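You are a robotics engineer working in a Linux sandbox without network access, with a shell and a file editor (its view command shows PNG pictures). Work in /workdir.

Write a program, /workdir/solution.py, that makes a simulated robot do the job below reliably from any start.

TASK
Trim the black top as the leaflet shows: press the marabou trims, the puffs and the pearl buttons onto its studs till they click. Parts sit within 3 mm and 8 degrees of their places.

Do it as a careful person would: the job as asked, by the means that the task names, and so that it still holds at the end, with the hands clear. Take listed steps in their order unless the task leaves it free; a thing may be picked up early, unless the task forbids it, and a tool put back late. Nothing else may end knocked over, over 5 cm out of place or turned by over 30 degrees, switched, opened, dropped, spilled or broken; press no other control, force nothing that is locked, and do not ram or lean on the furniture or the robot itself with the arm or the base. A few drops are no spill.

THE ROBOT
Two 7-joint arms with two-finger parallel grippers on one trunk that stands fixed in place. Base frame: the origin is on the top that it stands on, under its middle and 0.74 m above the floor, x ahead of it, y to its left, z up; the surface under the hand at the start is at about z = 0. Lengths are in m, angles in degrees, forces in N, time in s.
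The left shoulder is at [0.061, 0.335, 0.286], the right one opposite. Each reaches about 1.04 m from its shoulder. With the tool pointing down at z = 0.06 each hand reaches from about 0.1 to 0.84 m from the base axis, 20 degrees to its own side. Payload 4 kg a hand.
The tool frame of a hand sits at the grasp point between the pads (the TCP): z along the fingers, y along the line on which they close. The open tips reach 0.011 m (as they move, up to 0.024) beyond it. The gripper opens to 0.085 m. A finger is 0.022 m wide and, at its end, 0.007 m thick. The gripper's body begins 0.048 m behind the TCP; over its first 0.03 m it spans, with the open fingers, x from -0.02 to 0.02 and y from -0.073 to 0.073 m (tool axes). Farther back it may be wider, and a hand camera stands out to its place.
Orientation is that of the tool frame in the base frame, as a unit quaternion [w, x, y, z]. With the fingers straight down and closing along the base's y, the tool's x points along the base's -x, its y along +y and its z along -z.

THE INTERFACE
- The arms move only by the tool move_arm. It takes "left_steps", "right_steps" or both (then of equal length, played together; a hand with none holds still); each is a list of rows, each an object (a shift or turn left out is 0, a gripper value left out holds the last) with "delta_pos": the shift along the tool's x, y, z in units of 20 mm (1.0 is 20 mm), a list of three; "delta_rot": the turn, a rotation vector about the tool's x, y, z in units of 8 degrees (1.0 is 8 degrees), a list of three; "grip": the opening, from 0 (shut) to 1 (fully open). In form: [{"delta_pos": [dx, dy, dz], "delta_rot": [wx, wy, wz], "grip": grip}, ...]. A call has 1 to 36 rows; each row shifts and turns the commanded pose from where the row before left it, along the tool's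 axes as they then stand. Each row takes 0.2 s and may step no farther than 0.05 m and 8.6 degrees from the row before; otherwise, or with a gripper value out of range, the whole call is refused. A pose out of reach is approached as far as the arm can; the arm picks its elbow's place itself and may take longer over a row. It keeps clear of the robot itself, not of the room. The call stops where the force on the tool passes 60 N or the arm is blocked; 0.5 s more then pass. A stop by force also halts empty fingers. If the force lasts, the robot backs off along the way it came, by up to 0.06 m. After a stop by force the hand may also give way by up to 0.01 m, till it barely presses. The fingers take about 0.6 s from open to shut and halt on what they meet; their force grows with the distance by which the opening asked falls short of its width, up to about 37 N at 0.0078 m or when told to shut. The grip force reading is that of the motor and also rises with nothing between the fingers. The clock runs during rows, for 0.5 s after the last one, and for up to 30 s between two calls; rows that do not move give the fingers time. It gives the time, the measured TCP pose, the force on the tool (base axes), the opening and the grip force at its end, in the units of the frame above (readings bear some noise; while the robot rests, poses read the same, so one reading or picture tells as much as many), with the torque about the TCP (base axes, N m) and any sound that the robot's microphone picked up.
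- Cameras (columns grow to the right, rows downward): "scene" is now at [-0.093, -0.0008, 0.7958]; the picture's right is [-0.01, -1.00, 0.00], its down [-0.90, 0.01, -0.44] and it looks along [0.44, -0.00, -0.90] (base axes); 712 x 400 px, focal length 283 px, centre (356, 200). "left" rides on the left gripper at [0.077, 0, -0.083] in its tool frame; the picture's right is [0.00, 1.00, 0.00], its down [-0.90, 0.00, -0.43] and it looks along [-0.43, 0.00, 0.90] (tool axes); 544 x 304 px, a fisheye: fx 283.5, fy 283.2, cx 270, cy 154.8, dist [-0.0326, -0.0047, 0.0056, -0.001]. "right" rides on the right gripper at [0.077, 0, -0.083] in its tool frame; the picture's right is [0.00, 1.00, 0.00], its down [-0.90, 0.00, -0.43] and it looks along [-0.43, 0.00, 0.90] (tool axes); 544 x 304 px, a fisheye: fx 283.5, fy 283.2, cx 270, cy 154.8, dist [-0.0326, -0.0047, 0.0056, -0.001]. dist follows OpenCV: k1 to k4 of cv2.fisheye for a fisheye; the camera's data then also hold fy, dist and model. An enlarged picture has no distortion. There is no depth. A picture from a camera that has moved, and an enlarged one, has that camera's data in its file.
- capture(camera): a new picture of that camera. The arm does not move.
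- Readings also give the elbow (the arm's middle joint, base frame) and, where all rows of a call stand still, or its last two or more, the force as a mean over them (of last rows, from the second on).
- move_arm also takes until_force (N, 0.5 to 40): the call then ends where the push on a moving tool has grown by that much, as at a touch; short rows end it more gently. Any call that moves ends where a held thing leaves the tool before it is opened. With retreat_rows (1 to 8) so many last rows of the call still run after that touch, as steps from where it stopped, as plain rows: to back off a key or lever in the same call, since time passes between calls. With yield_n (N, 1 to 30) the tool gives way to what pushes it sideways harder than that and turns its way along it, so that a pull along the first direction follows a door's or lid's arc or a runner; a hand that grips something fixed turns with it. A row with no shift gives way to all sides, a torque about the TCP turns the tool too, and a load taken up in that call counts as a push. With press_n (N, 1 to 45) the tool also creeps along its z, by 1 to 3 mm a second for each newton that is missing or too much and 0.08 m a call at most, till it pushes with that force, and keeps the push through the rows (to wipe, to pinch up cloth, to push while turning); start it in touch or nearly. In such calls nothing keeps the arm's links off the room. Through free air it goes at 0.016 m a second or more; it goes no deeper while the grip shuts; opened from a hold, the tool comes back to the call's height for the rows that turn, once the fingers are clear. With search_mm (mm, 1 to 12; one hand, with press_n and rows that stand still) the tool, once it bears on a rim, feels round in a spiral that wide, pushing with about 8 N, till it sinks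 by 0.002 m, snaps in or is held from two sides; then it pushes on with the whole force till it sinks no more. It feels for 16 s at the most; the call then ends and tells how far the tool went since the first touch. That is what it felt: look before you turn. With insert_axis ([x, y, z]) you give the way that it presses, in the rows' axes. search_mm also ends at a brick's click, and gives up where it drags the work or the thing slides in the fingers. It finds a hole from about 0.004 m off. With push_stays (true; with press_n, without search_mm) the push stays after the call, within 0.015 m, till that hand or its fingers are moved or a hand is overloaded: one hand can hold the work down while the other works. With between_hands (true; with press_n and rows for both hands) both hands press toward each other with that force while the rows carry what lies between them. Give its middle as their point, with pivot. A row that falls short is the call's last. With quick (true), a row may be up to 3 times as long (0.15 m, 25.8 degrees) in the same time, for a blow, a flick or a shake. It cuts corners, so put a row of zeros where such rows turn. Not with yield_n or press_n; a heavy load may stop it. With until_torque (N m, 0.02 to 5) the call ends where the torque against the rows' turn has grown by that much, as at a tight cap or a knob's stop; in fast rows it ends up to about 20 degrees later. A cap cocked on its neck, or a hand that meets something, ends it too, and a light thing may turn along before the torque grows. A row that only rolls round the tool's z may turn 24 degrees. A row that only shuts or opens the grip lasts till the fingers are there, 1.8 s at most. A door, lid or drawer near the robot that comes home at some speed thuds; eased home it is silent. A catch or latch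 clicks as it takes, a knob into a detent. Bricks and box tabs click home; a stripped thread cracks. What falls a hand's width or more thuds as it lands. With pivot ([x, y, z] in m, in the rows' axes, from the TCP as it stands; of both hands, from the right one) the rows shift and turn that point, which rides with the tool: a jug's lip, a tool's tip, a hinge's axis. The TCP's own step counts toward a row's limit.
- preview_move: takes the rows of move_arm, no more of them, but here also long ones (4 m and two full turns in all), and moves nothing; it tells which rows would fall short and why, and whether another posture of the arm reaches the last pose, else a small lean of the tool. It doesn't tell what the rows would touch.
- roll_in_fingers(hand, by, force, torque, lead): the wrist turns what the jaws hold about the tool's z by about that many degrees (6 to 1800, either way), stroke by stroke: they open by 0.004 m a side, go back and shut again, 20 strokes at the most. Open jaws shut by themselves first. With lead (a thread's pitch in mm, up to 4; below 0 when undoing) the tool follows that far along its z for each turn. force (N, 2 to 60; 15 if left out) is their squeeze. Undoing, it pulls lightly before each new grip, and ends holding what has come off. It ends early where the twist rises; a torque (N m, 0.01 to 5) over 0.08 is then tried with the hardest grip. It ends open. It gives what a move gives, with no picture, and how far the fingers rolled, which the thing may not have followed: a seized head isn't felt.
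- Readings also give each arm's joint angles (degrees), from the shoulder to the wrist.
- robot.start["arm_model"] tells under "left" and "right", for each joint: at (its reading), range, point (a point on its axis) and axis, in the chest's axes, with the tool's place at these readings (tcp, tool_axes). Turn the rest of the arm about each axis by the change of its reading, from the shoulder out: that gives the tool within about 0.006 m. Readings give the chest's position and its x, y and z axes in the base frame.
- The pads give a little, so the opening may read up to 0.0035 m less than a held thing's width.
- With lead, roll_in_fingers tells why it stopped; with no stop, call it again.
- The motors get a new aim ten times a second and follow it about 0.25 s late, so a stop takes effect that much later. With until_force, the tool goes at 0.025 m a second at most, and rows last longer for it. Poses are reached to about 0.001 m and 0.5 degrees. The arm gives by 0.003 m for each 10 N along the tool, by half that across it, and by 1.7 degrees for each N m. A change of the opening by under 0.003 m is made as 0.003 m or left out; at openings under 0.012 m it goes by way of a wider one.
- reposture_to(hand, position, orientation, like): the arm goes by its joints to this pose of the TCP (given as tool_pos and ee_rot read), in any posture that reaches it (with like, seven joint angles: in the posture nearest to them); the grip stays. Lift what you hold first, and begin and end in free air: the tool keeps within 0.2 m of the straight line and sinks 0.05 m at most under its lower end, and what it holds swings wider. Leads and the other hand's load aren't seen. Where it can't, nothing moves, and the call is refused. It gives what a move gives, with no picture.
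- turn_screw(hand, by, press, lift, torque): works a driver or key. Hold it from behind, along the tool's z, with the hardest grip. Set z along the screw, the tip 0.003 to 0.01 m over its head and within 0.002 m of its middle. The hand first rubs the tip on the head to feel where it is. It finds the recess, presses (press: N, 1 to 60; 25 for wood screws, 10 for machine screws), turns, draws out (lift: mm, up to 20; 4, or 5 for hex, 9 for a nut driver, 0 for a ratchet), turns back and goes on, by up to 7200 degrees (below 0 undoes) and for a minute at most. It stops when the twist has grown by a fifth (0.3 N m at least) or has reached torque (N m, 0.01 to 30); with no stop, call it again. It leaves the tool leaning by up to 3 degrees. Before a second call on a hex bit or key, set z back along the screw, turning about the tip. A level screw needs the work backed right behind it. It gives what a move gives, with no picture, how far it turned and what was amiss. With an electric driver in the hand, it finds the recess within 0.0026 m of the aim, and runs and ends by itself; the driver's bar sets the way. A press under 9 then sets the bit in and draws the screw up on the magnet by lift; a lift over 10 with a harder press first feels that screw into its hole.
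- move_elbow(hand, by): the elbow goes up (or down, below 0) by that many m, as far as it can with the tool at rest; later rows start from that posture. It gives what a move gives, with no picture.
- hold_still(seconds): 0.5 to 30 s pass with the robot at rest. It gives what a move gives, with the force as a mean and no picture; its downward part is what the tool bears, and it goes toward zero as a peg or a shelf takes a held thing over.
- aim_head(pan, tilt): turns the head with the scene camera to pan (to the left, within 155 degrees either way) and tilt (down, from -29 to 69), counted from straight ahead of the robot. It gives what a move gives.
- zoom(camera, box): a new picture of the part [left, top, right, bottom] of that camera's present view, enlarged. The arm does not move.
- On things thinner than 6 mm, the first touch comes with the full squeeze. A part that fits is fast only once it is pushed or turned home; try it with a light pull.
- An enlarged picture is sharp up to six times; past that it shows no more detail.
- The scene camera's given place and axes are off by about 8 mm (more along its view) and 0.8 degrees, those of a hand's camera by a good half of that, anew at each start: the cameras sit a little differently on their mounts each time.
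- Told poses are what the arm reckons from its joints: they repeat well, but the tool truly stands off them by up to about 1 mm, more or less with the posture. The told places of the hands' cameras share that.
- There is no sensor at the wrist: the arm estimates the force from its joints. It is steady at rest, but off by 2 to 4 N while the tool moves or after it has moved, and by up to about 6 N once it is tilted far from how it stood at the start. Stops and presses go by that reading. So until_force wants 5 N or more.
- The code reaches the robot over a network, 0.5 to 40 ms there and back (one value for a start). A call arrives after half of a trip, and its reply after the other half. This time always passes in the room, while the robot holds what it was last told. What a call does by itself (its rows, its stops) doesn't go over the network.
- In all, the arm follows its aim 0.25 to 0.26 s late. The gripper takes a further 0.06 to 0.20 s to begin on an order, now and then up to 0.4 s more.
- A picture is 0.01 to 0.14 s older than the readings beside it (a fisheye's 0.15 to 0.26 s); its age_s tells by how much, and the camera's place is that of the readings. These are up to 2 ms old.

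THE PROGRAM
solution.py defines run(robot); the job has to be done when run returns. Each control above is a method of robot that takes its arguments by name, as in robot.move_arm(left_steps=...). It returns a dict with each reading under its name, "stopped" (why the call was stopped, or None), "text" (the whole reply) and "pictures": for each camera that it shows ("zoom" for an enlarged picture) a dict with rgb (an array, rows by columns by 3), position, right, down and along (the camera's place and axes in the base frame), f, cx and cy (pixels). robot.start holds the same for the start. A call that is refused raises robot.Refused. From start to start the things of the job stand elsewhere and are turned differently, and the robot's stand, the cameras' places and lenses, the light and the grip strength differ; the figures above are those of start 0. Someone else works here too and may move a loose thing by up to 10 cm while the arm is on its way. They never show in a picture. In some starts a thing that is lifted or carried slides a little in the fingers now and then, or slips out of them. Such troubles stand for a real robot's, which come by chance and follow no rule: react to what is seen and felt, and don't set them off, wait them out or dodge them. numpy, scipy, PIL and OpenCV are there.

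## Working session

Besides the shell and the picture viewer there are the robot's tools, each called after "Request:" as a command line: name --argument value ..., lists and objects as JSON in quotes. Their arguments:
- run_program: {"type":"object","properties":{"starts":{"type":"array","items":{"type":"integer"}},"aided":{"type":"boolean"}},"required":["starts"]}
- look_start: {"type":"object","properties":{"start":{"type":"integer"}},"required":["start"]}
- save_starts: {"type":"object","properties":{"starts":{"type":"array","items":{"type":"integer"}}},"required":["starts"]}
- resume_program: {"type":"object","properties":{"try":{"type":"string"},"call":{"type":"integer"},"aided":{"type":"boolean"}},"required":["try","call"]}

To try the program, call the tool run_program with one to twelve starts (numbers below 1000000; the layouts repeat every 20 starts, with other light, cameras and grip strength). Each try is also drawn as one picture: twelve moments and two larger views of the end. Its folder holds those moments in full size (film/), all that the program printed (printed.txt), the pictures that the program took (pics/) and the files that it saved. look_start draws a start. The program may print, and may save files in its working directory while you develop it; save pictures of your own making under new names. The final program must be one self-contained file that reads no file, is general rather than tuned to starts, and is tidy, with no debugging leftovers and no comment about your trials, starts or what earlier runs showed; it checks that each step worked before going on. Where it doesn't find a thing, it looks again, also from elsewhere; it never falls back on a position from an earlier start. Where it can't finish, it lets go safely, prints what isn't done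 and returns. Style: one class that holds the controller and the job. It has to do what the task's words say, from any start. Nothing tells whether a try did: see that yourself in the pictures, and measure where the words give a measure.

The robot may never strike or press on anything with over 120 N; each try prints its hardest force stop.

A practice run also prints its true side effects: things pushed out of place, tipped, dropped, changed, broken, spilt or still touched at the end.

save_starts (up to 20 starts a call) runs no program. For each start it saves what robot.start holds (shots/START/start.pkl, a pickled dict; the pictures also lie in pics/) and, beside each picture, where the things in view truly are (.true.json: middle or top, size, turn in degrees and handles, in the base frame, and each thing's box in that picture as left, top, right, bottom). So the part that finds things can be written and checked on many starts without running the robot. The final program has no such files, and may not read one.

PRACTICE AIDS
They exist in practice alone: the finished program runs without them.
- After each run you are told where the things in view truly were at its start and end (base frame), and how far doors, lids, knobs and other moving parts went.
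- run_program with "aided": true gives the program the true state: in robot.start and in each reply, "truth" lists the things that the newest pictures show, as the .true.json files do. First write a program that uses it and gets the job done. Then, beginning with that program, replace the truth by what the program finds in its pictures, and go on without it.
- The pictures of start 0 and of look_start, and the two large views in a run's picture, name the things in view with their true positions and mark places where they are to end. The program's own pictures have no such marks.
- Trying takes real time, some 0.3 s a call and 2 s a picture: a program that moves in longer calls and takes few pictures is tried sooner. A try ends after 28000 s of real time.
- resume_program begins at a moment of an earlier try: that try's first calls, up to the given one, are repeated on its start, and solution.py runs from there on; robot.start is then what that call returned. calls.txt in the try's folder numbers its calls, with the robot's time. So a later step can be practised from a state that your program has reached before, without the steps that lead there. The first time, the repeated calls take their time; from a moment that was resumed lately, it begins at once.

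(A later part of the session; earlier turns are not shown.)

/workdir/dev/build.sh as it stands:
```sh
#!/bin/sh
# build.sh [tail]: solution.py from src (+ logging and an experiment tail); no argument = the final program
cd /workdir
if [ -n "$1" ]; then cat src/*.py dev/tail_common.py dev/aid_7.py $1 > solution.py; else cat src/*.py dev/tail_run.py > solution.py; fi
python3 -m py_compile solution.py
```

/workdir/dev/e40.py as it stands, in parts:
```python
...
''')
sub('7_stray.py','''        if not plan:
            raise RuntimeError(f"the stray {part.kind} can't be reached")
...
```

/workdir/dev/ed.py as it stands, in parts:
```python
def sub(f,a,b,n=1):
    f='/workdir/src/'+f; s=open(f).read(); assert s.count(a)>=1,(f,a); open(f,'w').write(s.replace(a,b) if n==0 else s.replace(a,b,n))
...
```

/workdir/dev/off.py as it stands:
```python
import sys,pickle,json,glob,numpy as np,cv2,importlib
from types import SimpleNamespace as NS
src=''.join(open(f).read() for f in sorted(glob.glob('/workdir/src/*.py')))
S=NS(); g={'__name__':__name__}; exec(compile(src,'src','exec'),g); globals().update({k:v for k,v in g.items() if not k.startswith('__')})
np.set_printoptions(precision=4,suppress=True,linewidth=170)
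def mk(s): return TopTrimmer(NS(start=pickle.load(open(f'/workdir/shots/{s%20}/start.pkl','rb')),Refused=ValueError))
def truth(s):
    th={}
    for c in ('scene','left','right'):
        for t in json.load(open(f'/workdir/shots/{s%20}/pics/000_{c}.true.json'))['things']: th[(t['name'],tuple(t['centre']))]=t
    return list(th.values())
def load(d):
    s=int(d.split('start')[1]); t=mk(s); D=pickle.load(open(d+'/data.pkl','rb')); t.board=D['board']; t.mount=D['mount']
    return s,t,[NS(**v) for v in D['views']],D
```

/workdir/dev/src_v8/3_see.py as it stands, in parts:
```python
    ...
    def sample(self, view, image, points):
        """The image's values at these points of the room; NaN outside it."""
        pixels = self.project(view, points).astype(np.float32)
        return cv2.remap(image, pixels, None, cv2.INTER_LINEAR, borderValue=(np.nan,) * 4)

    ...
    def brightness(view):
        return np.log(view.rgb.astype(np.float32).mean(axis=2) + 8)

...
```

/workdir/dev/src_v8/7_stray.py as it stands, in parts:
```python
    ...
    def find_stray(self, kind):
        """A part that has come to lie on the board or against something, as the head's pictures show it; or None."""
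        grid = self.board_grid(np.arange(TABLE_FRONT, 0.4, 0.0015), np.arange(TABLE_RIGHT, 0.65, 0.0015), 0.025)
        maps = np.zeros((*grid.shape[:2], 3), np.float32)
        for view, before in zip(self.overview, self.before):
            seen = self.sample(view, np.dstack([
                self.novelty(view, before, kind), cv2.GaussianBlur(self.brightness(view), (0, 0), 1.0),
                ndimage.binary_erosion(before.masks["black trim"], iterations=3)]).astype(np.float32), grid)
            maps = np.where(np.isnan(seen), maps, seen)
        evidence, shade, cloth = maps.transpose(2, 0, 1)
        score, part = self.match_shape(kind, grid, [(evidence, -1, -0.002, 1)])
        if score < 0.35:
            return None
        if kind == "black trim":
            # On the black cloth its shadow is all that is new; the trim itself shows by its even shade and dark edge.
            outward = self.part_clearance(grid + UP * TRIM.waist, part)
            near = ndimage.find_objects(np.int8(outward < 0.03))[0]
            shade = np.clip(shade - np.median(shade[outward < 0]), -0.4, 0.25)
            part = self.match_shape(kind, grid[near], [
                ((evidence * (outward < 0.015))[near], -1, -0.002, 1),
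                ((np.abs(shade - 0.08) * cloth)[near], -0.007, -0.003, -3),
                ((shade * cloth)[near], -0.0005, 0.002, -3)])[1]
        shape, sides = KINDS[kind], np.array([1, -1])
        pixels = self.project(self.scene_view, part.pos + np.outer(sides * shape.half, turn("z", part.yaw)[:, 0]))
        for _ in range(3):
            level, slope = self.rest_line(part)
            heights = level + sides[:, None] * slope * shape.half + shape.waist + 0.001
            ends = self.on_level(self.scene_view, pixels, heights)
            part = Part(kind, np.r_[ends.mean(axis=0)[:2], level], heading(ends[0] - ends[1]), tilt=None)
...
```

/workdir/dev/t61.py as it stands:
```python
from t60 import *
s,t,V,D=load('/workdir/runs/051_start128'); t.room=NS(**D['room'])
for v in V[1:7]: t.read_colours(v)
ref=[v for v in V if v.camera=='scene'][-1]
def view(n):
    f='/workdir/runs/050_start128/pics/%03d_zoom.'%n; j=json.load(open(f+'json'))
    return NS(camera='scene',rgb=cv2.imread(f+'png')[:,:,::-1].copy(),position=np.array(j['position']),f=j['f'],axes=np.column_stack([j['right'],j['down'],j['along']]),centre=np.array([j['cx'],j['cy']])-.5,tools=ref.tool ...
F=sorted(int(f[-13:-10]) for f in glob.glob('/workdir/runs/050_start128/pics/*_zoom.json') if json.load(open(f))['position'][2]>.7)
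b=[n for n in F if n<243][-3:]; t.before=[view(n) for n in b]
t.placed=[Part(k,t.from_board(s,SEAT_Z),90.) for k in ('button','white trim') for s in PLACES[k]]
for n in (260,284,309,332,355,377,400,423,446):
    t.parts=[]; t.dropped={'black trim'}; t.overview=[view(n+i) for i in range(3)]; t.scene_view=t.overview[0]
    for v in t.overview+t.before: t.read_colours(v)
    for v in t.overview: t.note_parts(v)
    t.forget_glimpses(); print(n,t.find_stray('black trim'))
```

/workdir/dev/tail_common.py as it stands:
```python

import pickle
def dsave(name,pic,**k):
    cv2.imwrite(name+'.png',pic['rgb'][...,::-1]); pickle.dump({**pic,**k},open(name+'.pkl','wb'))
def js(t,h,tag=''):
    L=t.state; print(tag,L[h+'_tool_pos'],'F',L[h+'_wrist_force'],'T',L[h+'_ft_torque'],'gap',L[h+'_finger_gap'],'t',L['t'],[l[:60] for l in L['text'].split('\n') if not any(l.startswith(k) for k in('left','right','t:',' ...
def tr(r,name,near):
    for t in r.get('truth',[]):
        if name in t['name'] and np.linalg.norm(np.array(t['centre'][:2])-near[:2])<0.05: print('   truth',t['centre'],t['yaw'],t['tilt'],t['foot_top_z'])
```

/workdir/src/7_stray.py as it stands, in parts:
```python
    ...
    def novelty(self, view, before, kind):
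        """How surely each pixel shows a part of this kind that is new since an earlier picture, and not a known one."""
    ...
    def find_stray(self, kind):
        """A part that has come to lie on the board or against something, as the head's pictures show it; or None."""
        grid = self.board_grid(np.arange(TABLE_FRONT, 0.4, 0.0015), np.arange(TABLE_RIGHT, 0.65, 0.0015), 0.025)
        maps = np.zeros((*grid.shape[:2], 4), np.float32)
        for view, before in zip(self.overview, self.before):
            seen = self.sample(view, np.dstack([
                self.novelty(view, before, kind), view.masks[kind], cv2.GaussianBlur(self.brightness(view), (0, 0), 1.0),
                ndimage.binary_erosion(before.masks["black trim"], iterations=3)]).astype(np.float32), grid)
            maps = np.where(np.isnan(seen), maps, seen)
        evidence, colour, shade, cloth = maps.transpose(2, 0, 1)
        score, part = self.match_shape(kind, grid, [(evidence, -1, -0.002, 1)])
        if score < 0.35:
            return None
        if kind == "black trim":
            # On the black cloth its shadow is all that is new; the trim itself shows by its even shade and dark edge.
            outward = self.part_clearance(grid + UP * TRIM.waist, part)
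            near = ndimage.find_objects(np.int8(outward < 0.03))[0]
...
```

```bash
cd /workdir && cp dev/src_v8/7_stray.py src/7_stray.py && python3 - <<'E'
import sys; sys.path.insert(0,'dev')
from ed import *
f='7_stray.py'
sub(f,"maps = np.zeros((*grid.shape[:2], 3), np.float32)","maps = np.zeros((*grid.shape[:2], 4), np.float32)")
sub(f,"""            seen = self.sample(view, np.dstack([
                self.novelty(view, before, kind), cv2.GaussianBlur(self.brightness(view), (0, 0), 1.0),
                ndimage.binary_erosion(before.masks["black trim"], iterations=3)]).astype(np.float32), grid)
""","""            dark = before.masks["black trim"]
            seen = self.sample(view, np.dstack([
                self.novelty(view, before, kind), cv2.GaussianBlur(self.brightness(view), (0, 0), 1.0),
                ndimage.binary_erosion(dark, iterations=3), ~dark & ~view.masks[kind]]).astype(np.float32), grid)
""")
sub(f,"evidence, shade, cloth = maps.transpose(2, 0, 1)","evidence, shade, cloth, still_light = maps.transpose(2, 0, 1)")
sub(f,"""                ((evidence * (outward < 0.015))[near], -1, -0.002, 1),
""","""                ((evidence * (outward < 0.015) - still_light)[near], -1, -0.002, 1),
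""")
E
awk 'length>120' src/7_stray.py
cd dev && (python3 t61.py > /tmp/o61 2>&1 &) ; python3 t60.py > /tmp/o60; cut -c28-100 /tmp/o61; python3 - <<'E'
import re,numpy as np
L=open('/tmp/o60').read().splitlines()
E=np.array([[float(x) for x in re.findall(r'\[([^\]]*)\]',l)[1].split()] for l in L]); print(len(E),np.abs(E).mean(0),np.sort(np.abs(E),0)[-4:])
print([l for l in L if '<<<' in l])
E
```

```text
 pos=array([0.2649, 0.0554, 0.0215]), yaw=np.float64(87.01534865705244), 
 pos=array([0.2649, 0.0554, 0.0215]), yaw=np.float64(87.01534865705244), 
 pos=array([0.2649, 0.0554, 0.0215]), yaw=np.float64(87.01534865705244), 
 pos=array([0.2649, 0.0554, 0.0215]), yaw=np.float64(87.01534865705244), 
 pos=array([0.2649, 0.0554, 0.0215]), yaw=np.float64(90.01570243938215), 
 pos=array([0.2649, 0.0554, 0.0215]), yaw=np.float64(90.01570243938215), 
 pos=array([0.2649, 0.0554, 0.0215]), yaw=np.float64(90.01570243938215), 
 pos=array([0.2649, 0.0554, 0.0215]), yaw=np.float64(90.01570243938215), 
 pos=array([0.2605, 0.0583, 0.0215]), yaw=np.float64(96.01641964284042), 
62 [2.02903226 1.18548387 1.75      ] [[ 4.6  2.8  4.1]
 [ 4.7  2.8  4.5]
 [12.2  3.6  5. ]
 [13.9  3.8  6.5]]
[]
```

```bash
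cd /workdir && sh dev/build.sh && cp solution.py dev/final_v9.py && rm -rf dev/src_v9 && cp -r src dev/src_v9 && awk 'length>120' solution.py | wc -l; diff dev/final_v8.py solution.py
```

```text
0
1451c1451
<         maps = np.zeros((*grid.shape[:2], 3), np.float32)
---
>         maps = np.zeros((*grid.shape[:2], 4), np.float32)
1452a1453
>             dark = before.masks["black trim"]
1455c1456
<                 ndimage.binary_erosion(before.masks["black trim"], iterations=3)]).astype(np.float32), grid)
---
>                 ndimage.binary_erosion(dark, iterations=3), ~dark & ~view.masks[kind]]).astype(np.float32), grid)
1457c1458
<         evidence, shade, cloth = maps.transpose(2, 0, 1)
---
>         evidence, shade, cloth, still_light = maps.transpose(2, 0, 1)
1467c1468
<                 ((evidence * (outward < 0.015))[near], -1, -0.002, 1),
---
>                 ((evidence * (outward < 0.015) - still_light)[near], -1, -0.002, 1),
```

Request:
run_program --starts '[136,137,138,139,140,141,142,143,144,145,146,147]' --aided false

```text
start 136: the program ran to its end; ended at 591 s after 376 calls; force stops 0; side effects: none; picture: runs/053_start136/film.png
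truly, at the start (base frame, m): marabou trim middle [0.488, 0.251, 0.01], turned -11.0 degrees; marabou trim middle [0.374, 0.338, 0.01], turned 126.0 degrees; marabou trim middle [0.541, 0.423, 0.01], turned -65.0 degrees; marabou trim middle [0.292, -0.434, 0.01], turned -175.0 degrees; marabou trim middle [0.44, -0.314, 0.01], turned -26.0 degrees; marabou trim middle [0.615, -0.306, 0.01], turned -32.0 degrees; marabou puff middle [0.626, 0.306, 0.014], turned 56.0 degrees; marabou puff middle [0.477, 0.321, 0.014], turned 1.0 degrees; pearl button middle [0.165, -0.242, 0.007], turned -107.0 degrees; pearl button middle [0.474, -0.247, 0.007], turned 168.0 degrees; pearl button middle [0.531, -0.254, 0.007], turned -77.0 degrees; trimming leaflet middle [0.594, 0.0, 0.133], turned -90.0 degrees
truly, at the end (base frame, m): marabou trim middle [0.39, 0.117, 0.032], turned -90.0 degrees; marabou trim middle [0.39, 0.0, 0.032], turned 90.0 degrees; marabou trim middle [0.39, -0.117, 0.032], turned -90.0 degrees; marabou trim middle [0.207, 0.0, 0.032], turned 90.0 degrees; marabou trim middle [0.207, 0.117, 0.032], turned -90.0 degrees; marabou trim middle [0.207, -0.117, 0.032], turned -90.0 degrees; marabou puff middle [0.455, 0.095, 0.037], turned 41.0 degrees; marabou puff middle [0.455, -0.095, 0.037], turned -29.0 degrees; pearl button middle [0.254, 0.0, 0.029], turned -107.0 degrees; pearl button middle [0.34, 0.0, 0.029], turned 168.0 degrees; pearl button middle [0.297, 0.0, 0.029], turned -77.0 degrees
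[  37.4 s] left camera fitted to the studs within 0.09 mm
[  66.6 s] right camera fitted to the studs within 0.09 mm
[ 306.9 s] the fingers met something on their way round the white trim
All parts have clicked onto their studs.

start 137: the program ran to its end; ended at 603 s after 378 calls; force stops 0; side effects: none; picture: runs/053_start137/film.png
truly, at the start (base frame, m): marabou trim middle [0.425, 0.407, 0.01], turned -70.0 degrees; marabou trim middle [0.204, 0.32, 0.01], turned -118.0 degrees; marabou trim middle [0.3, 0.282, 0.01], turned -75.0 degrees; marabou trim middle [0.427, -0.46, 0.01], turned -172.0 degrees; marabou trim middle [0.218, -0.379, 0.01], turned 36.0 degrees; marabou trim middle [0.475, -0.349, 0.01], turned 118.0 degrees; marabou puff middle [0.562, 0.302, 0.014], turned -65.0 degrees; marabou puff middle [0.118, 0.133, 0.014], turned -41.0 degrees; pearl button middle [0.535, -0.456, 0.007], turned 20.0 degrees; pearl button middle [0.322, -0.388, 0.007], turned -3.0 degrees; pearl button middle [0.397, -0.326, 0.007], turned 1.0 degrees; trimming leaflet middle [0.59, -0.062, 0.133], turned -91.0 degrees
truly, at the end (base frame, m): marabou trim middle [0.39, -0.167, 0.032], turned -90.0 degrees; marabou trim middle [0.39, 0.067, 0.032], turned 90.0 degrees; marabou trim middle [0.39, -0.05, 0.032], turned -90.0 degrees; marabou trim middle [0.207, 0.067, 0.032], turned 90.0 degrees; marabou trim middle [0.207, -0.167, 0.032], turned 90.0 degrees; marabou trim middle [0.207, -0.05, 0.032], turned 90.0 degrees; marabou puff middle [0.455, -0.145, 0.037], turned -64.0 degrees; marabou puff middle [0.455, 0.045, 0.037], turned -40.0 degrees; pearl button middle [0.34, -0.05, 0.029], turned 20.0 degrees; pearl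 button middle [0.297, -0.05, 0.029], turned -3.0 degrees; pearl button middle [0.254, -0.05, 0.029], turned 1.0 degrees
[  38.3 s] left camera fitted to the studs within 0.14 mm
[  68.0 s] right camera fitted to the studs within 0.10 mm
[ 306.5 s] the fingers aren't round the white trim
All parts have clicked onto their studs.

start 138: the program ran to its end; ended at 624 s after 393 calls; force stops 0; side effects: none; picture: runs/053_start138/film.png
truly, at the start (base frame, m): marabou trim middle [0.318, 0.417, 0.01], turned -155.0 degrees; marabou trim middle [0.339, 0.537, 0.01], turned -85.0 degrees; marabou trim middle [0.443, 0.439, 0.01], turned -111.0 degrees; marabou trim middle [0.257, -0.227, 0.01], turned -86.0 degrees; marabou trim middle [0.286, -0.404, 0.01], turned 34.0 degrees; marabou trim middle [0.335, -0.248, 0.01], turned -100.0 degrees; marabou puff middle [0.53, 0.359, 0.014], turned -65.0 degrees; marabou puff middle [0.153, 0.517, 0.014], turned -56.0 degrees; pearl button middle [0.396, -0.139, 0.007], turned -125.0 degrees; pearl button middle [0.404, -0.273, 0.007], turned 17.0 degrees; pearl button middle [0.456, -0.216, 0.007], turned -73.0 degrees; trimming leaflet middle [0.594, 0.1, 0.133], turned -90.0 degrees
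truly, at the end (base frame, m): marabou trim middle [0.39, 0.217, 0.032], turned -90.0 degrees; marabou trim middle [0.39, -0.017, 0.032], turned -90.0 degrees; marabou trim middle [0.39, 0.1, 0.032], turned -90.0 degrees; marabou trim middle [0.207, 0.1, 0.032], turned -90.0 degrees; marabou trim middle [0.207, -0.017, 0.032], turned -90.0 degrees; marabou trim middle [0.207, 0.217, 0.032], turned -90.0 degrees; marabou puff middle [0.455, 0.005, 0.037], turned -5.0 degrees; marabou puff middle [0.455, 0.195, 0.037], turned 3.0 degrees; pearl button middle [0.254, 0.1, 0.029], turned -126.0 degrees; pearl button middle [0.297, 0.1, 0.029], turned 18.0 degrees; pearl button middle [0.34, 0.1, 0.029], turned -73.0 degrees
[  38.5 s] left camera fitted to the studs within 0.16 mm
[  68.0 s] right camera fitted to the studs within 0.12 mm
[ 178.3 s] the fingers aren't round the button
All parts have clicked onto their studs.

start 139: the program ran to its end; ended at 625 s after 431 calls; force stops 0; side effects: none; picture: runs/053_start139/film.png
truly, at the start (base frame, m): marabou trim middle [0.322, 0.316, 0.01], turned -96.0 degrees; marabou trim middle [0.426, 0.495, 0.01], turned 152.0 degrees; marabou trim middle [0.195, 0.392, 0.01], turned 21.0 degrees; marabou trim middle [0.177, -0.311, 0.01], turned -137.0 degrees; marabou trim middle [0.313, -0.457, 0.01], turned 18.0 degrees; marabou trim middle [0.537, -0.41, 0.01], turned 96.0 degrees; marabou puff middle [0.403, 0.294, 0.014], turned -62.0 degrees; marabou puff middle [0.462, 0.412, 0.014], turned -27.0 degrees; pearl button middle [0.445, -0.283, 0.007], turned 86.0 degrees; pearl button middle [0.339, -0.286, 0.007], turned -1.0 degrees; pearl button middle [0.435, -0.373, 0.007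], turned -120.0 degrees; trimming leaflet middle [0.643, 0.009, 0.133], turned -88.0 degrees
truly, at the end (base frame, m): marabou trim middle [0.44, 0.0, 0.032], turned -90.0 degrees; marabou trim middle [0.44, -0.117, 0.032], turned 90.0 degrees; marabou trim middle [0.44, 0.117, 0.032], turned 90.0 degrees; marabou trim middle [0.257, -0.117, 0.032], turned 90.0 degrees; marabou trim middle [0.257, 0.0, 0.032], turned 90.0 degrees; marabou trim middle [0.257, 0.117, 0.032], turned -90.0 degrees; marabou puff middle [0.505, 0.095, 0.037], turned -61.0 degrees; marabou puff middle [0.505, -0.095, 0.037], turned -28.0 degrees; pearl button middle [0.347, 0.0, 0.029], turned 85.0 degrees; pearl button middle [0.39, 0.0, 0.029], turned -3.0 degrees; pearl button middle [0.304, 0.0, 0.029], turned -109.0 degrees
[  38.1 s] left camera fitted to the studs within 0.13 mm
[  67.3 s] right camera fitted to the studs within 0.15 mm
[  90.8 s] the fingers aren't round the button
[ 109.8 s] the button has slipped out of the fingers
[ 223.1 s] the button lies upright
All parts have clicked onto their studs.

start 140: the program ran to its end; ended at 623 s after 376 calls; force stops 0; side effects: none; picture: runs/053_start140/film.png
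truly, at the start (base frame, m): marabou trim middle [0.488, 0.183, 0.01], turned -113.0 degrees; marabou trim middle [0.209, 0.356, 0.01], turned -85.0 degrees; marabou trim middle [0.073, 0.143, 0.01], turned -21.0 degrees; marabou trim middle [0.253, -0.394, 0.01], turned -121.0 degrees; marabou trim middle [0.404, -0.474, 0.01], turned -160.0 degrees; marabou trim middle [0.422, -0.353, 0.01], turned 3.0 degrees; marabou puff middle [0.574, 0.28, 0.014], turned 133.0 degrees; marabou puff middle [0.57, 0.178, 0.014], turned -155.0 degrees; pearl button middle [0.354, -0.411, 0.007], turned 139.0 degrees; pearl button middle [0.492, -0.41, 0.007], turned 142.0 degrees; pearl button middle [0.638, -0.393, 0.007], turned -49.0 degrees; trimming leaflet middle [0.594, -0.1, 0.133], turned -90.0 degrees
truly, at the end (base frame, m): marabou trim middle [0.39, -0.217, 0.032], turned -90.0 degrees; marabou trim middle [0.39, 0.017, 0.032], turned 90.0 degrees; marabou trim middle [0.39, -0.1, 0.032], turned 90.0 degrees; marabou trim middle [0.207, -0.217, 0.032], turned -90.0 degrees; marabou trim middle [0.207, 0.017, 0.032], turned -90.0 degrees; marabou trim middle [0.207, -0.1, 0.032], turned 90.0 degrees; marabou puff middle [0.455, -0.005, 0.037], turned 149.0 degrees; marabou puff middle [0.455, -0.195, 0.037], turned -170.0 degrees; pearl button middle [0.297, -0.1, 0.029], turned 139.0 degrees; pearl button middle [0.34, -0.1, 0.029], turned 142.0 degrees; pearl button middle [0.254, -0.1, 0.029], turned -49.0 degrees
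[  38.2 s] left camera fitted to the studs within 0.11 mm
[  67.7 s] right camera fitted to the studs within 0.11 mm
All parts have clicked onto their studs.

start 141: the program ran to its end; ended at 761 s after 473 calls; force stops 0; side effects: none; picture: runs/053_start141/film.png
truly, at the start (base frame, m): marabou trim middle [0.197, 0.482, 0.01], turned -94.0 degrees; marabou trim middle [0.655, 0.481, 0.01], turned 0.0 degrees; marabou trim middle [0.488, 0.612, 0.01], turned -87.0 degrees; marabou trim middle [0.568, -0.185, 0.01], turned 70.0 degrees; marabou trim middle [0.123, 0.044, 0.01], turned -136.0 degrees; marabou trim middle [0.146, -0.175, 0.01], turned -116.0 degrees; marabou puff middle [0.572, 0.545, 0.014], turned 97.0 degrees; marabou puff middle [0.598, 0.628, 0.014], turned -149.0 degrees; pearl button middle [0.353, -0.134, 0.007], turned 85.0 degrees; pearl button middle [0.499, -0.291, 0.007], turned -173.0 degrees; pearl button middle [0.371, -0.061, 0.007], turned -103.0 degrees; trimming leaflet middle [0.637, 0.229, 0.133], turned -88.0 degrees
truly, at the end (base frame, m): marabou trim middle [0.44, 0.2, 0.032], turned -90.0 degrees; marabou trim middle [0.44, 0.317, 0.032], turned -90.0 degrees; marabou trim middle [0.44, 0.083, 0.032], turned -90.0 degrees; marabou trim middle [0.257, 0.317, 0.032], turned 90.0 degrees; marabou trim middle [0.257, 0.2, 0.032], turned 90.0 degrees; marabou trim middle [0.257, 0.083, 0.032], turned -90.0 degrees; marabou puff middle [0.505, 0.295, 0.037], turned 96.0 degrees; marabou puff middle [0.505, 0.105, 0.037], turned -150.0 degrees; pearl button middle [0.304, 0.2, 0.029], turned 86.0 degrees; pearl button middle [0.39, 0.2, 0.029], turned -174.0 degrees; pearl button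 middle [0.347, 0.2, 0.029], turned -101.0 degrees
[  37.6 s] left camera fitted to the studs within 0.12 mm
[  73.9 s] right camera fitted to the studs within 0.11 mm
[ 149.5 s] the button has slipped out of the fingers
[ 254.8 s] the button lies upright
All parts have clicked onto their studs.

start 142: the program ran to its end; ended at 701 s after 438 calls; force stops 0; side effects: none; picture: runs/053_start142/film.png
truly, at the start (base frame, m): marabou trim middle [0.24, 0.378, 0.01], turned -116.0 degrees; marabou trim middle [0.332, 0.501, 0.01], turned 68.0 degrees; marabou trim middle [0.495, 0.446, 0.01], turned 119.0 degrees; marabou trim middle [0.537, -0.253, 0.01], turned -74.0 degrees; marabou trim middle [0.322, -0.278, 0.01], turned 96.0 degrees; marabou trim middle [0.396, -0.409, 0.01], turned 86.0 degrees; marabou puff middle [0.348, 0.381, 0.014], turned -78.0 degrees; marabou puff middle [0.374, 0.316, 0.014], turned 22.0 degrees; pearl button middle [0.458, -0.221, 0.007], turned 171.0 degrees; pearl button middle [0.269, -0.361, 0.007], turned -156.0 degrees; trimming leaflet middle [0.594, 0.05, 0.133], turned -90.0 degrees
truly, at the end (base frame, m): marabou trim middle [0.39, 0.167, 0.032], turned -90.0 degrees; marabou trim middle [0.39, 0.05, 0.032], turned 90.0 degrees; marabou trim middle [0.39, -0.067, 0.032], turned 90.0 degrees; marabou trim middle [0.207, 0.167, 0.032], turned 90.0 degrees; marabou trim middle [0.207, -0.067, 0.032], turned -90.0 degrees; marabou trim middle [0.207, 0.05, 0.032], turned 90.0 degrees; marabou puff middle [0.455, -0.045, 0.037], turned -78.0 degrees; marabou puff middle [0.455, 0.145, 0.037], turned 23.0 degrees; pearl button middle [0.34, 0.05, 0.029], turned 171.0 degrees;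 pearl button middle [0.297, 0.05, 0.029], turned -156.0 degrees; pearl button middle [0.254, 0.05, 0.029], turned -31.0 degrees
[  39.0 s] left camera fitted to the studs within 0.15 mm
[  68.5 s] right camera fitted to the studs within 0.11 mm
[ 187.9 s] the fingers aren't round the button
[ 384.3 s] the white trim has slipped out of the fingers
All parts have clicked onto their studs.

start 143: the program ran to its end; ended at 744 s after 466 calls; force stops 0; side effects: none; picture: runs/053_start143/film.png
truly, at the start (base frame, m): marabou trim middle [0.331, 0.443, 0.01], turned 166.0 degrees; marabou trim middle [0.416, 0.33, 0.01], turned -89.0 degrees; marabou trim middle [0.049, 0.205, 0.01], turned -31.0 degrees; marabou trim middle [0.167, -0.313, 0.01], turned 48.0 degrees; marabou trim middle [0.346, -0.343, 0.01], turned -99.0 degrees; marabou trim middle [0.549, -0.355, 0.01], turned -59.0 degrees; marabou puff middle [0.217, 0.302, 0.014], turned -25.0 degrees; marabou puff middle [0.473, 0.277, 0.014], turned -137.0 degrees; pearl button middle [0.297, -0.358, 0.007], turned -170.0 degrees; pearl button middle [0.451, -0.343, 0.007], turned -84.0 degrees; pearl button middle [0.218, -0.418, 0.007], turned -49.0 degrees; trimming leaflet middle [0.539, 0.004, 0.133], turned -91.0 degrees
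truly, at the end (base frame, m): marabou trim middle [0.34, 0.0, 0.032], turned 90.0 degrees; marabou trim middle [0.34, -0.117, 0.032], turned -90.0 degrees; marabou trim middle [0.34, 0.117, 0.032], turned -90.0 degrees; marabou trim middle [0.157, -0.117, 0.032], turned 90.0 degrees; marabou trim middle [0.157, 0.0, 0.032], turned -90.0 degrees; marabou trim middle [0.157, 0.117, 0.032], turned 90.0 degrees; marabou puff middle [0.405, 0.095, 0.037], turned -54.0 degrees; marabou puff middle [0.405, -0.095, 0.037], turned -78.0 degrees; pearl button middle [0.247, 0.0, 0.029], turned -161.0 degrees; pearl button middle [0.29, 0.0, 0.029], turned -84.0 degrees; pearl button middle [0.204, 0.0, 0.029], turned -19.0 degrees
[  38.4 s] left camera fitted to the studs within 0.10 mm
[  67.7 s] right camera fitted to the studs within 0.09 mm
[ 133.3 s] the fingers didn't get the button
[ 336.7 s] the fingers met something on their way round the white trim
All parts have clicked onto their studs.

start 144: the program ran to its end; ended at 558 s after 360 calls; force stops 0; side effects: none; picture: runs/053_start144/film.png
truly, at the start (base frame, m): marabou trim middle [0.358, 0.427, 0.01], turned 73.0 degrees; marabou trim middle [0.414, 0.283, 0.01], turned 88.0 degrees; marabou trim middle [0.501, 0.27, 0.01], turned -179.0 degrees; marabou trim middle [0.647, -0.392, 0.01], turned 73.0 degrees; marabou trim middle [0.431, -0.4, 0.01], turned -79.0 degrees; marabou trim middle [0.261, -0.366, 0.01], turned -177.0 degrees; marabou puff middle [0.484, 0.331, 0.014], turned -100.0 degrees; marabou puff middle [0.541, 0.373, 0.014], turned 163.0 degrees; pearl button middle [0.133, -0.191, 0.007], turned 108.0 degrees; pearl button middle [0.166, -0.099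, 0.007], turned -31.0 degrees; pearl button middle [0.257, -0.26, 0.007], turned -108.0 degrees; trimming leaflet middle [0.644, 0.0, 0.133], turned -90.0 degrees
truly, at the end (base frame, m): marabou trim middle [0.44, 0.0, 0.032], turned 90.0 degrees; marabou trim middle [0.44, -0.117, 0.032], turned 90.0 degrees; marabou trim middle [0.44, 0.117, 0.032], turned 90.0 degrees; marabou trim middle [0.257, 0.0, 0.032], turned -90.0 degrees; marabou trim middle [0.257, 0.117, 0.032], turned -90.0 degrees; marabou trim middle [0.257, -0.117, 0.032], turned -90.0 degrees; marabou puff middle [0.505, 0.095, 0.037], turned -100.0 degrees; marabou puff middle [0.505, -0.095, 0.037], turned 164.0 degrees; pearl button middle [0.347, 0.0, 0.029], turned 108.0 degrees; pearl button middle [0.39, 0.0, 0.029], turned -30.0 degrees; pearl button middle [0.304, 0.0, 0.029], turned -108.0 degrees
[  37.4 s] left camera fitted to the studs within 0.12 mm
[  66.7 s] right camera fitted to the studs within 0.14 mm
All parts have clicked onto their studs.

start 145: the program ran to its end; ended at 601 s after 388 calls; force stops 0; side effects: none; picture: runs/053_start145/film.png
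truly, at the start (base frame, m): marabou trim middle [0.427, 0.262, 0.01], turned -153.0 degrees; marabou trim middle [0.406, 0.33, 0.01], turned -2.0 degrees; marabou trim middle [0.359, 0.151, 0.01], turned -167.0 degrees; marabou trim middle [0.173, -0.405, 0.01], turned 117.0 degrees; marabou trim middle [0.536, -0.532, 0.01], turned 148.0 degrees; marabou trim middle [0.366, -0.405, 0.01], turned 157.0 degrees; marabou puff middle [0.575, 0.227, 0.014], turned -117.0 degrees; marabou puff middle [0.133, 0.138, 0.014], turned 167.0 degrees; pearl button middle [0.479, -0.359, 0.007], turned -105.0 degrees; pearl button middle [0.534, -0.445, 0.007], turned -26.0 degrees; pearl button middle [0.244, -0.502, 0.007], turned 168.0 degrees; trimming leaflet middle [0.598, -0.102, 0.133], turned -91.0 degrees
truly, at the end (base frame, m): marabou trim middle [0.39, -0.217, 0.032], turned 90.0 degrees; marabou trim middle [0.39, -0.1, 0.032], turned -90.0 degrees; marabou trim middle [0.39, 0.017, 0.032], turned 90.0 degrees; marabou trim middle [0.207, -0.217, 0.032], turned 90.0 degrees; marabou trim middle [0.207, 0.017, 0.032], turned -89.0 degrees; marabou trim middle [0.207, -0.1, 0.032], turned -90.0 degrees; marabou puff middle [0.455, -0.195, 0.037], turned -117.0 degrees; marabou puff middle [0.455, -0.005, 0.037], turned 167.0 degrees; pearl button middle [0.297, -0.1, 0.029], turned -105.0 degrees; pearl button middle [0.34, -0.1, 0.029], turned -27.0 degrees; pearl button middle [0.254, -0.1, 0.029], turned 167.0 degrees
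[  39.0 s] left camera fitted to the studs within 0.11 mm
[  68.2 s] right camera fitted to the studs within 0.18 mm
All parts have clicked onto their studs.

start 146: the program ran to its end; ended at 588 s after 398 calls; force stops 0; side effects: none; picture: runs/053_start146/film.png
truly, at the start (base frame, m): marabou trim middle [0.389, 0.425, 0.01], turned 27.0 degrees; marabou trim middle [0.419, 0.29, 0.01], turned -35.0 degrees; marabou trim middle [0.651, 0.44, 0.01], turned 47.0 degrees; marabou trim middle [0.658, -0.414, 0.01], turned -107.0 degrees; marabou trim middle [0.552, -0.352, 0.01], turned 68.0 degrees; marabou trim middle [0.304, -0.341, 0.01], turned 129.0 degrees; marabou puff middle [0.262, 0.284, 0.014], turned -142.0 degrees; marabou puff middle [0.595, 0.327, 0.014], turned 55.0 degrees; pearl button middle [0.408, -0.325, 0.007], turned 153.0 degrees; pearl button middle [0.47, -0.313, 0.007], turned -173.0 degrees; pearl button middle [0.441, -0.478, 0.007], turned -53.0 degrees; trimming leaflet middle [0.637, 0.001, 0.133], turned -89.0 degrees
truly, at the end (base frame, m): marabou trim middle [0.44, 0.117, 0.032], turned 90.0 degrees; marabou trim middle [0.44, 0.0, 0.032], turned -90.0 degrees; marabou trim middle [0.44, -0.117, 0.032], turned 90.0 degrees; marabou trim middle [0.257, 0.0, 0.032], turned -90.0 degrees; marabou trim middle [0.257, -0.117, 0.032], turned 90.0 degrees; marabou trim middle [0.257, 0.117, 0.032], turned 90.0 degrees; marabou puff middle [0.505, 0.095, 0.037], turned -142.0 degrees; marabou puff middle [0.505, -0.095, 0.037], turned 40.0 degrees; pearl button middle [0.304, 0.0, 0.029], turned 167.0 degrees; pearl button middle [0.39, 0.0, 0.029], turned -174.0 degrees; pearl button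 middle [0.347, 0.0, 0.029], turned -53.0 degrees
[  38.8 s] left camera fitted to the studs within 0.11 mm
[  67.9 s] right camera fitted to the studs within 0.12 mm
[ 342.0 s] the black trim has slipped out of the fingers
All parts have clicked onto their studs.

start 147: the program ran to its end; ended at 707 s after 441 calls; force stops 0; side effects: none; picture: runs/053_start147/film.png
truly, at the start (base frame, m): marabou trim middle [0.237, 0.399, 0.01], turned -175.0 degrees; marabou trim middle [0.539, 0.43, 0.01], turned 62.0 degrees; marabou trim middle [0.51, 0.302, 0.01], turned -76.0 degrees; marabou trim middle [0.189, -0.423, 0.01], turned 125.0 degrees; marabou trim middle [0.546, -0.342, 0.01], turned 96.0 degrees; marabou trim middle [0.194, -0.306, 0.01], turned -143.0 degrees; marabou puff middle [0.349, 0.346, 0.014], turned 47.0 degrees; marabou puff middle [0.331, 0.272, 0.014], turned -75.0 degrees; pearl button middle [0.303, -0.308, 0.007], turned 137.0 degrees; pearl button middle [0.409, -0.356, 0.007], turned -45.0 degrees; pearl button middle [0.346, -0.304, 0.007], turned -97.0 degrees; trimming leaflet middle [0.541, -0.007, 0.133], turned -91.0 degrees
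truly, at the end (base frame, m): marabou trim middle [0.34, 0.117, 0.032], turned 90.0 degrees; marabou trim middle [0.34, -0.117, 0.032], turned 90.0 degrees; marabou trim middle [0.34, 0.0, 0.032], turned -90.0 degrees; marabou trim middle [0.157, -0.117, 0.032], turned 91.0 degrees; marabou trim middle [0.157, 0.0, 0.032], turned 90.0 degrees; marabou trim middle [0.157, 0.117, 0.032], turned 90.0 degrees; marabou puff middle [0.405, -0.095, 0.037], turned 47.0 degrees; marabou puff middle [0.405, 0.095, 0.037], turned -75.0 degrees; pearl button middle [0.204, 0.0, 0.029], turned 133.0 degrees; pearl button middle [0.29, 0.0, 0.029], turned -45.0 degrees; pearl button middle [0.247, 0.0, 0.029], turned -98.0 degrees
[  38.5 s] left camera fitted to the studs within 0.10 mm
[  67.9 s] right camera fitted to the studs within 0.10 mm
[ 132.6 s] the fingers aren't round the button
[ 535.1 s] the black trim has slipped out of the fingers
All parts have clicked onto their studs.
```

```bash
cd /workdir && cmp solution.py dev/final_v9.py && cmp solution.py runs/053_start147/solution.py && echo identical; cat runs/053_start*/printed.txt | grep -c "slipped"; cat runs/053_start*/printed.txt | grep -c "the fingers [adm]"; cat runs/053_start*/printed.txt | grep -c "leant"; python3 - <<'E'
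import cv2,glob,numpy as np
ims=[]
for s in range(136,148):
    e=cv2.imread(sorted(glob.glob(f'runs/053_start{s}/film/*'))[-1]); h,w=e.shape[:2]
    c=cv2.resize(e[int(h*.16):int(h*.72),int(w*.31):int(w*.69)],(360,330),interpolation=cv2.INTER_CUBIC)
    c=(255*(c/255.)**.7).astype('u1'); cv2.putText(c,str(s),(5,22),0,.7,(0,255,255),2); ims.append(c)
cv2.imwrite('v/a.png',np.vstack([np.hstack(ims[i:i+4]) for i in (0,4,8)]))
E
```

```text
identical
5
8
0
```

View /workdir/v/a.png

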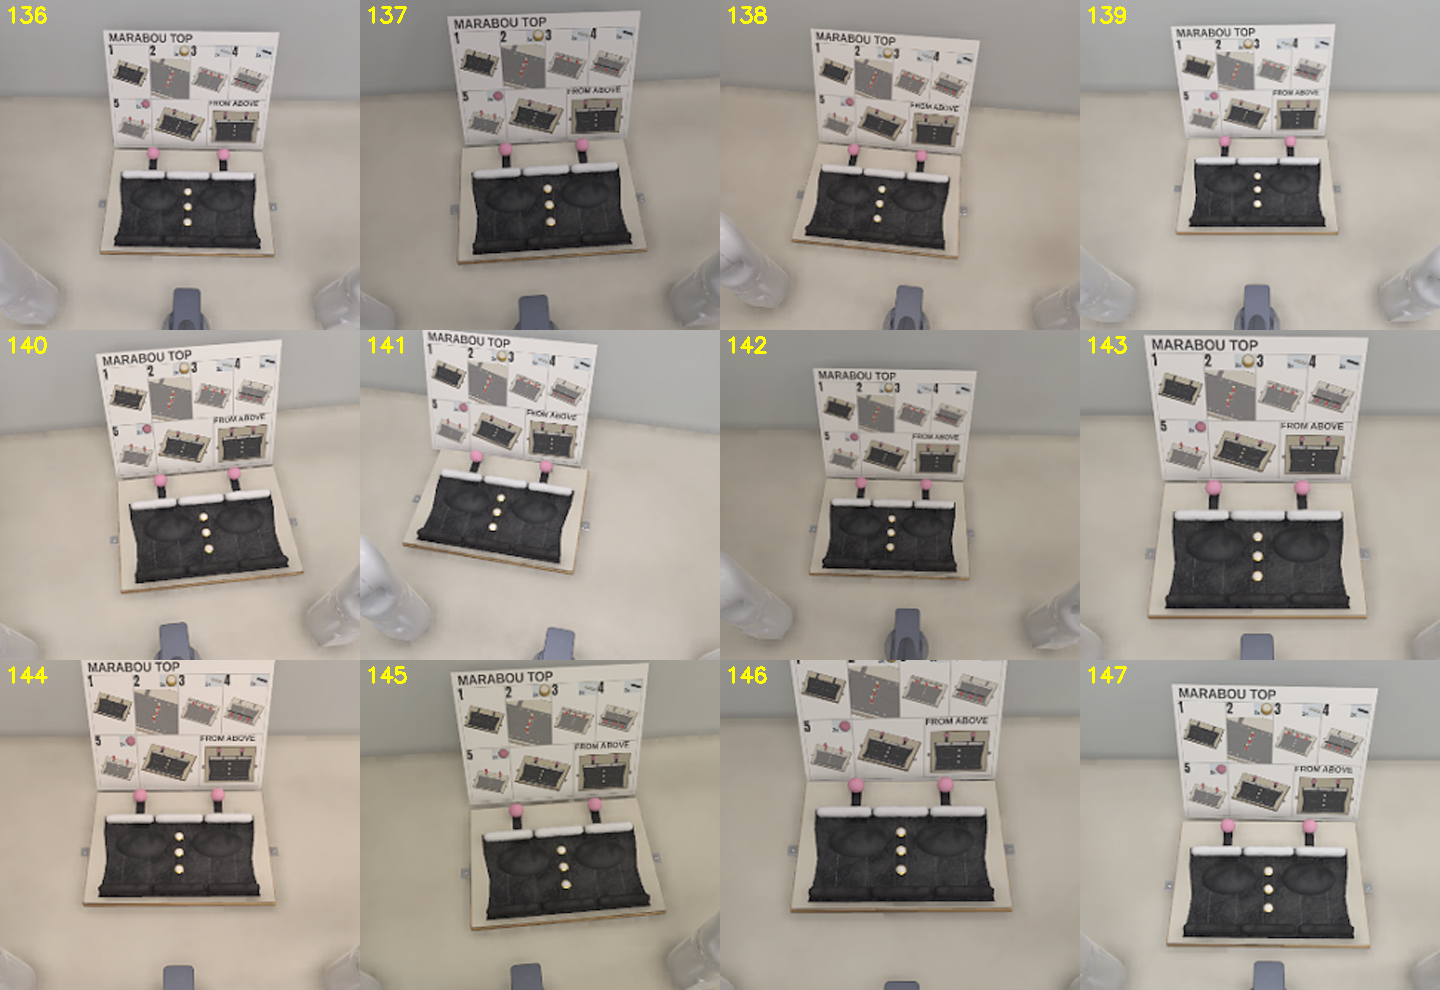

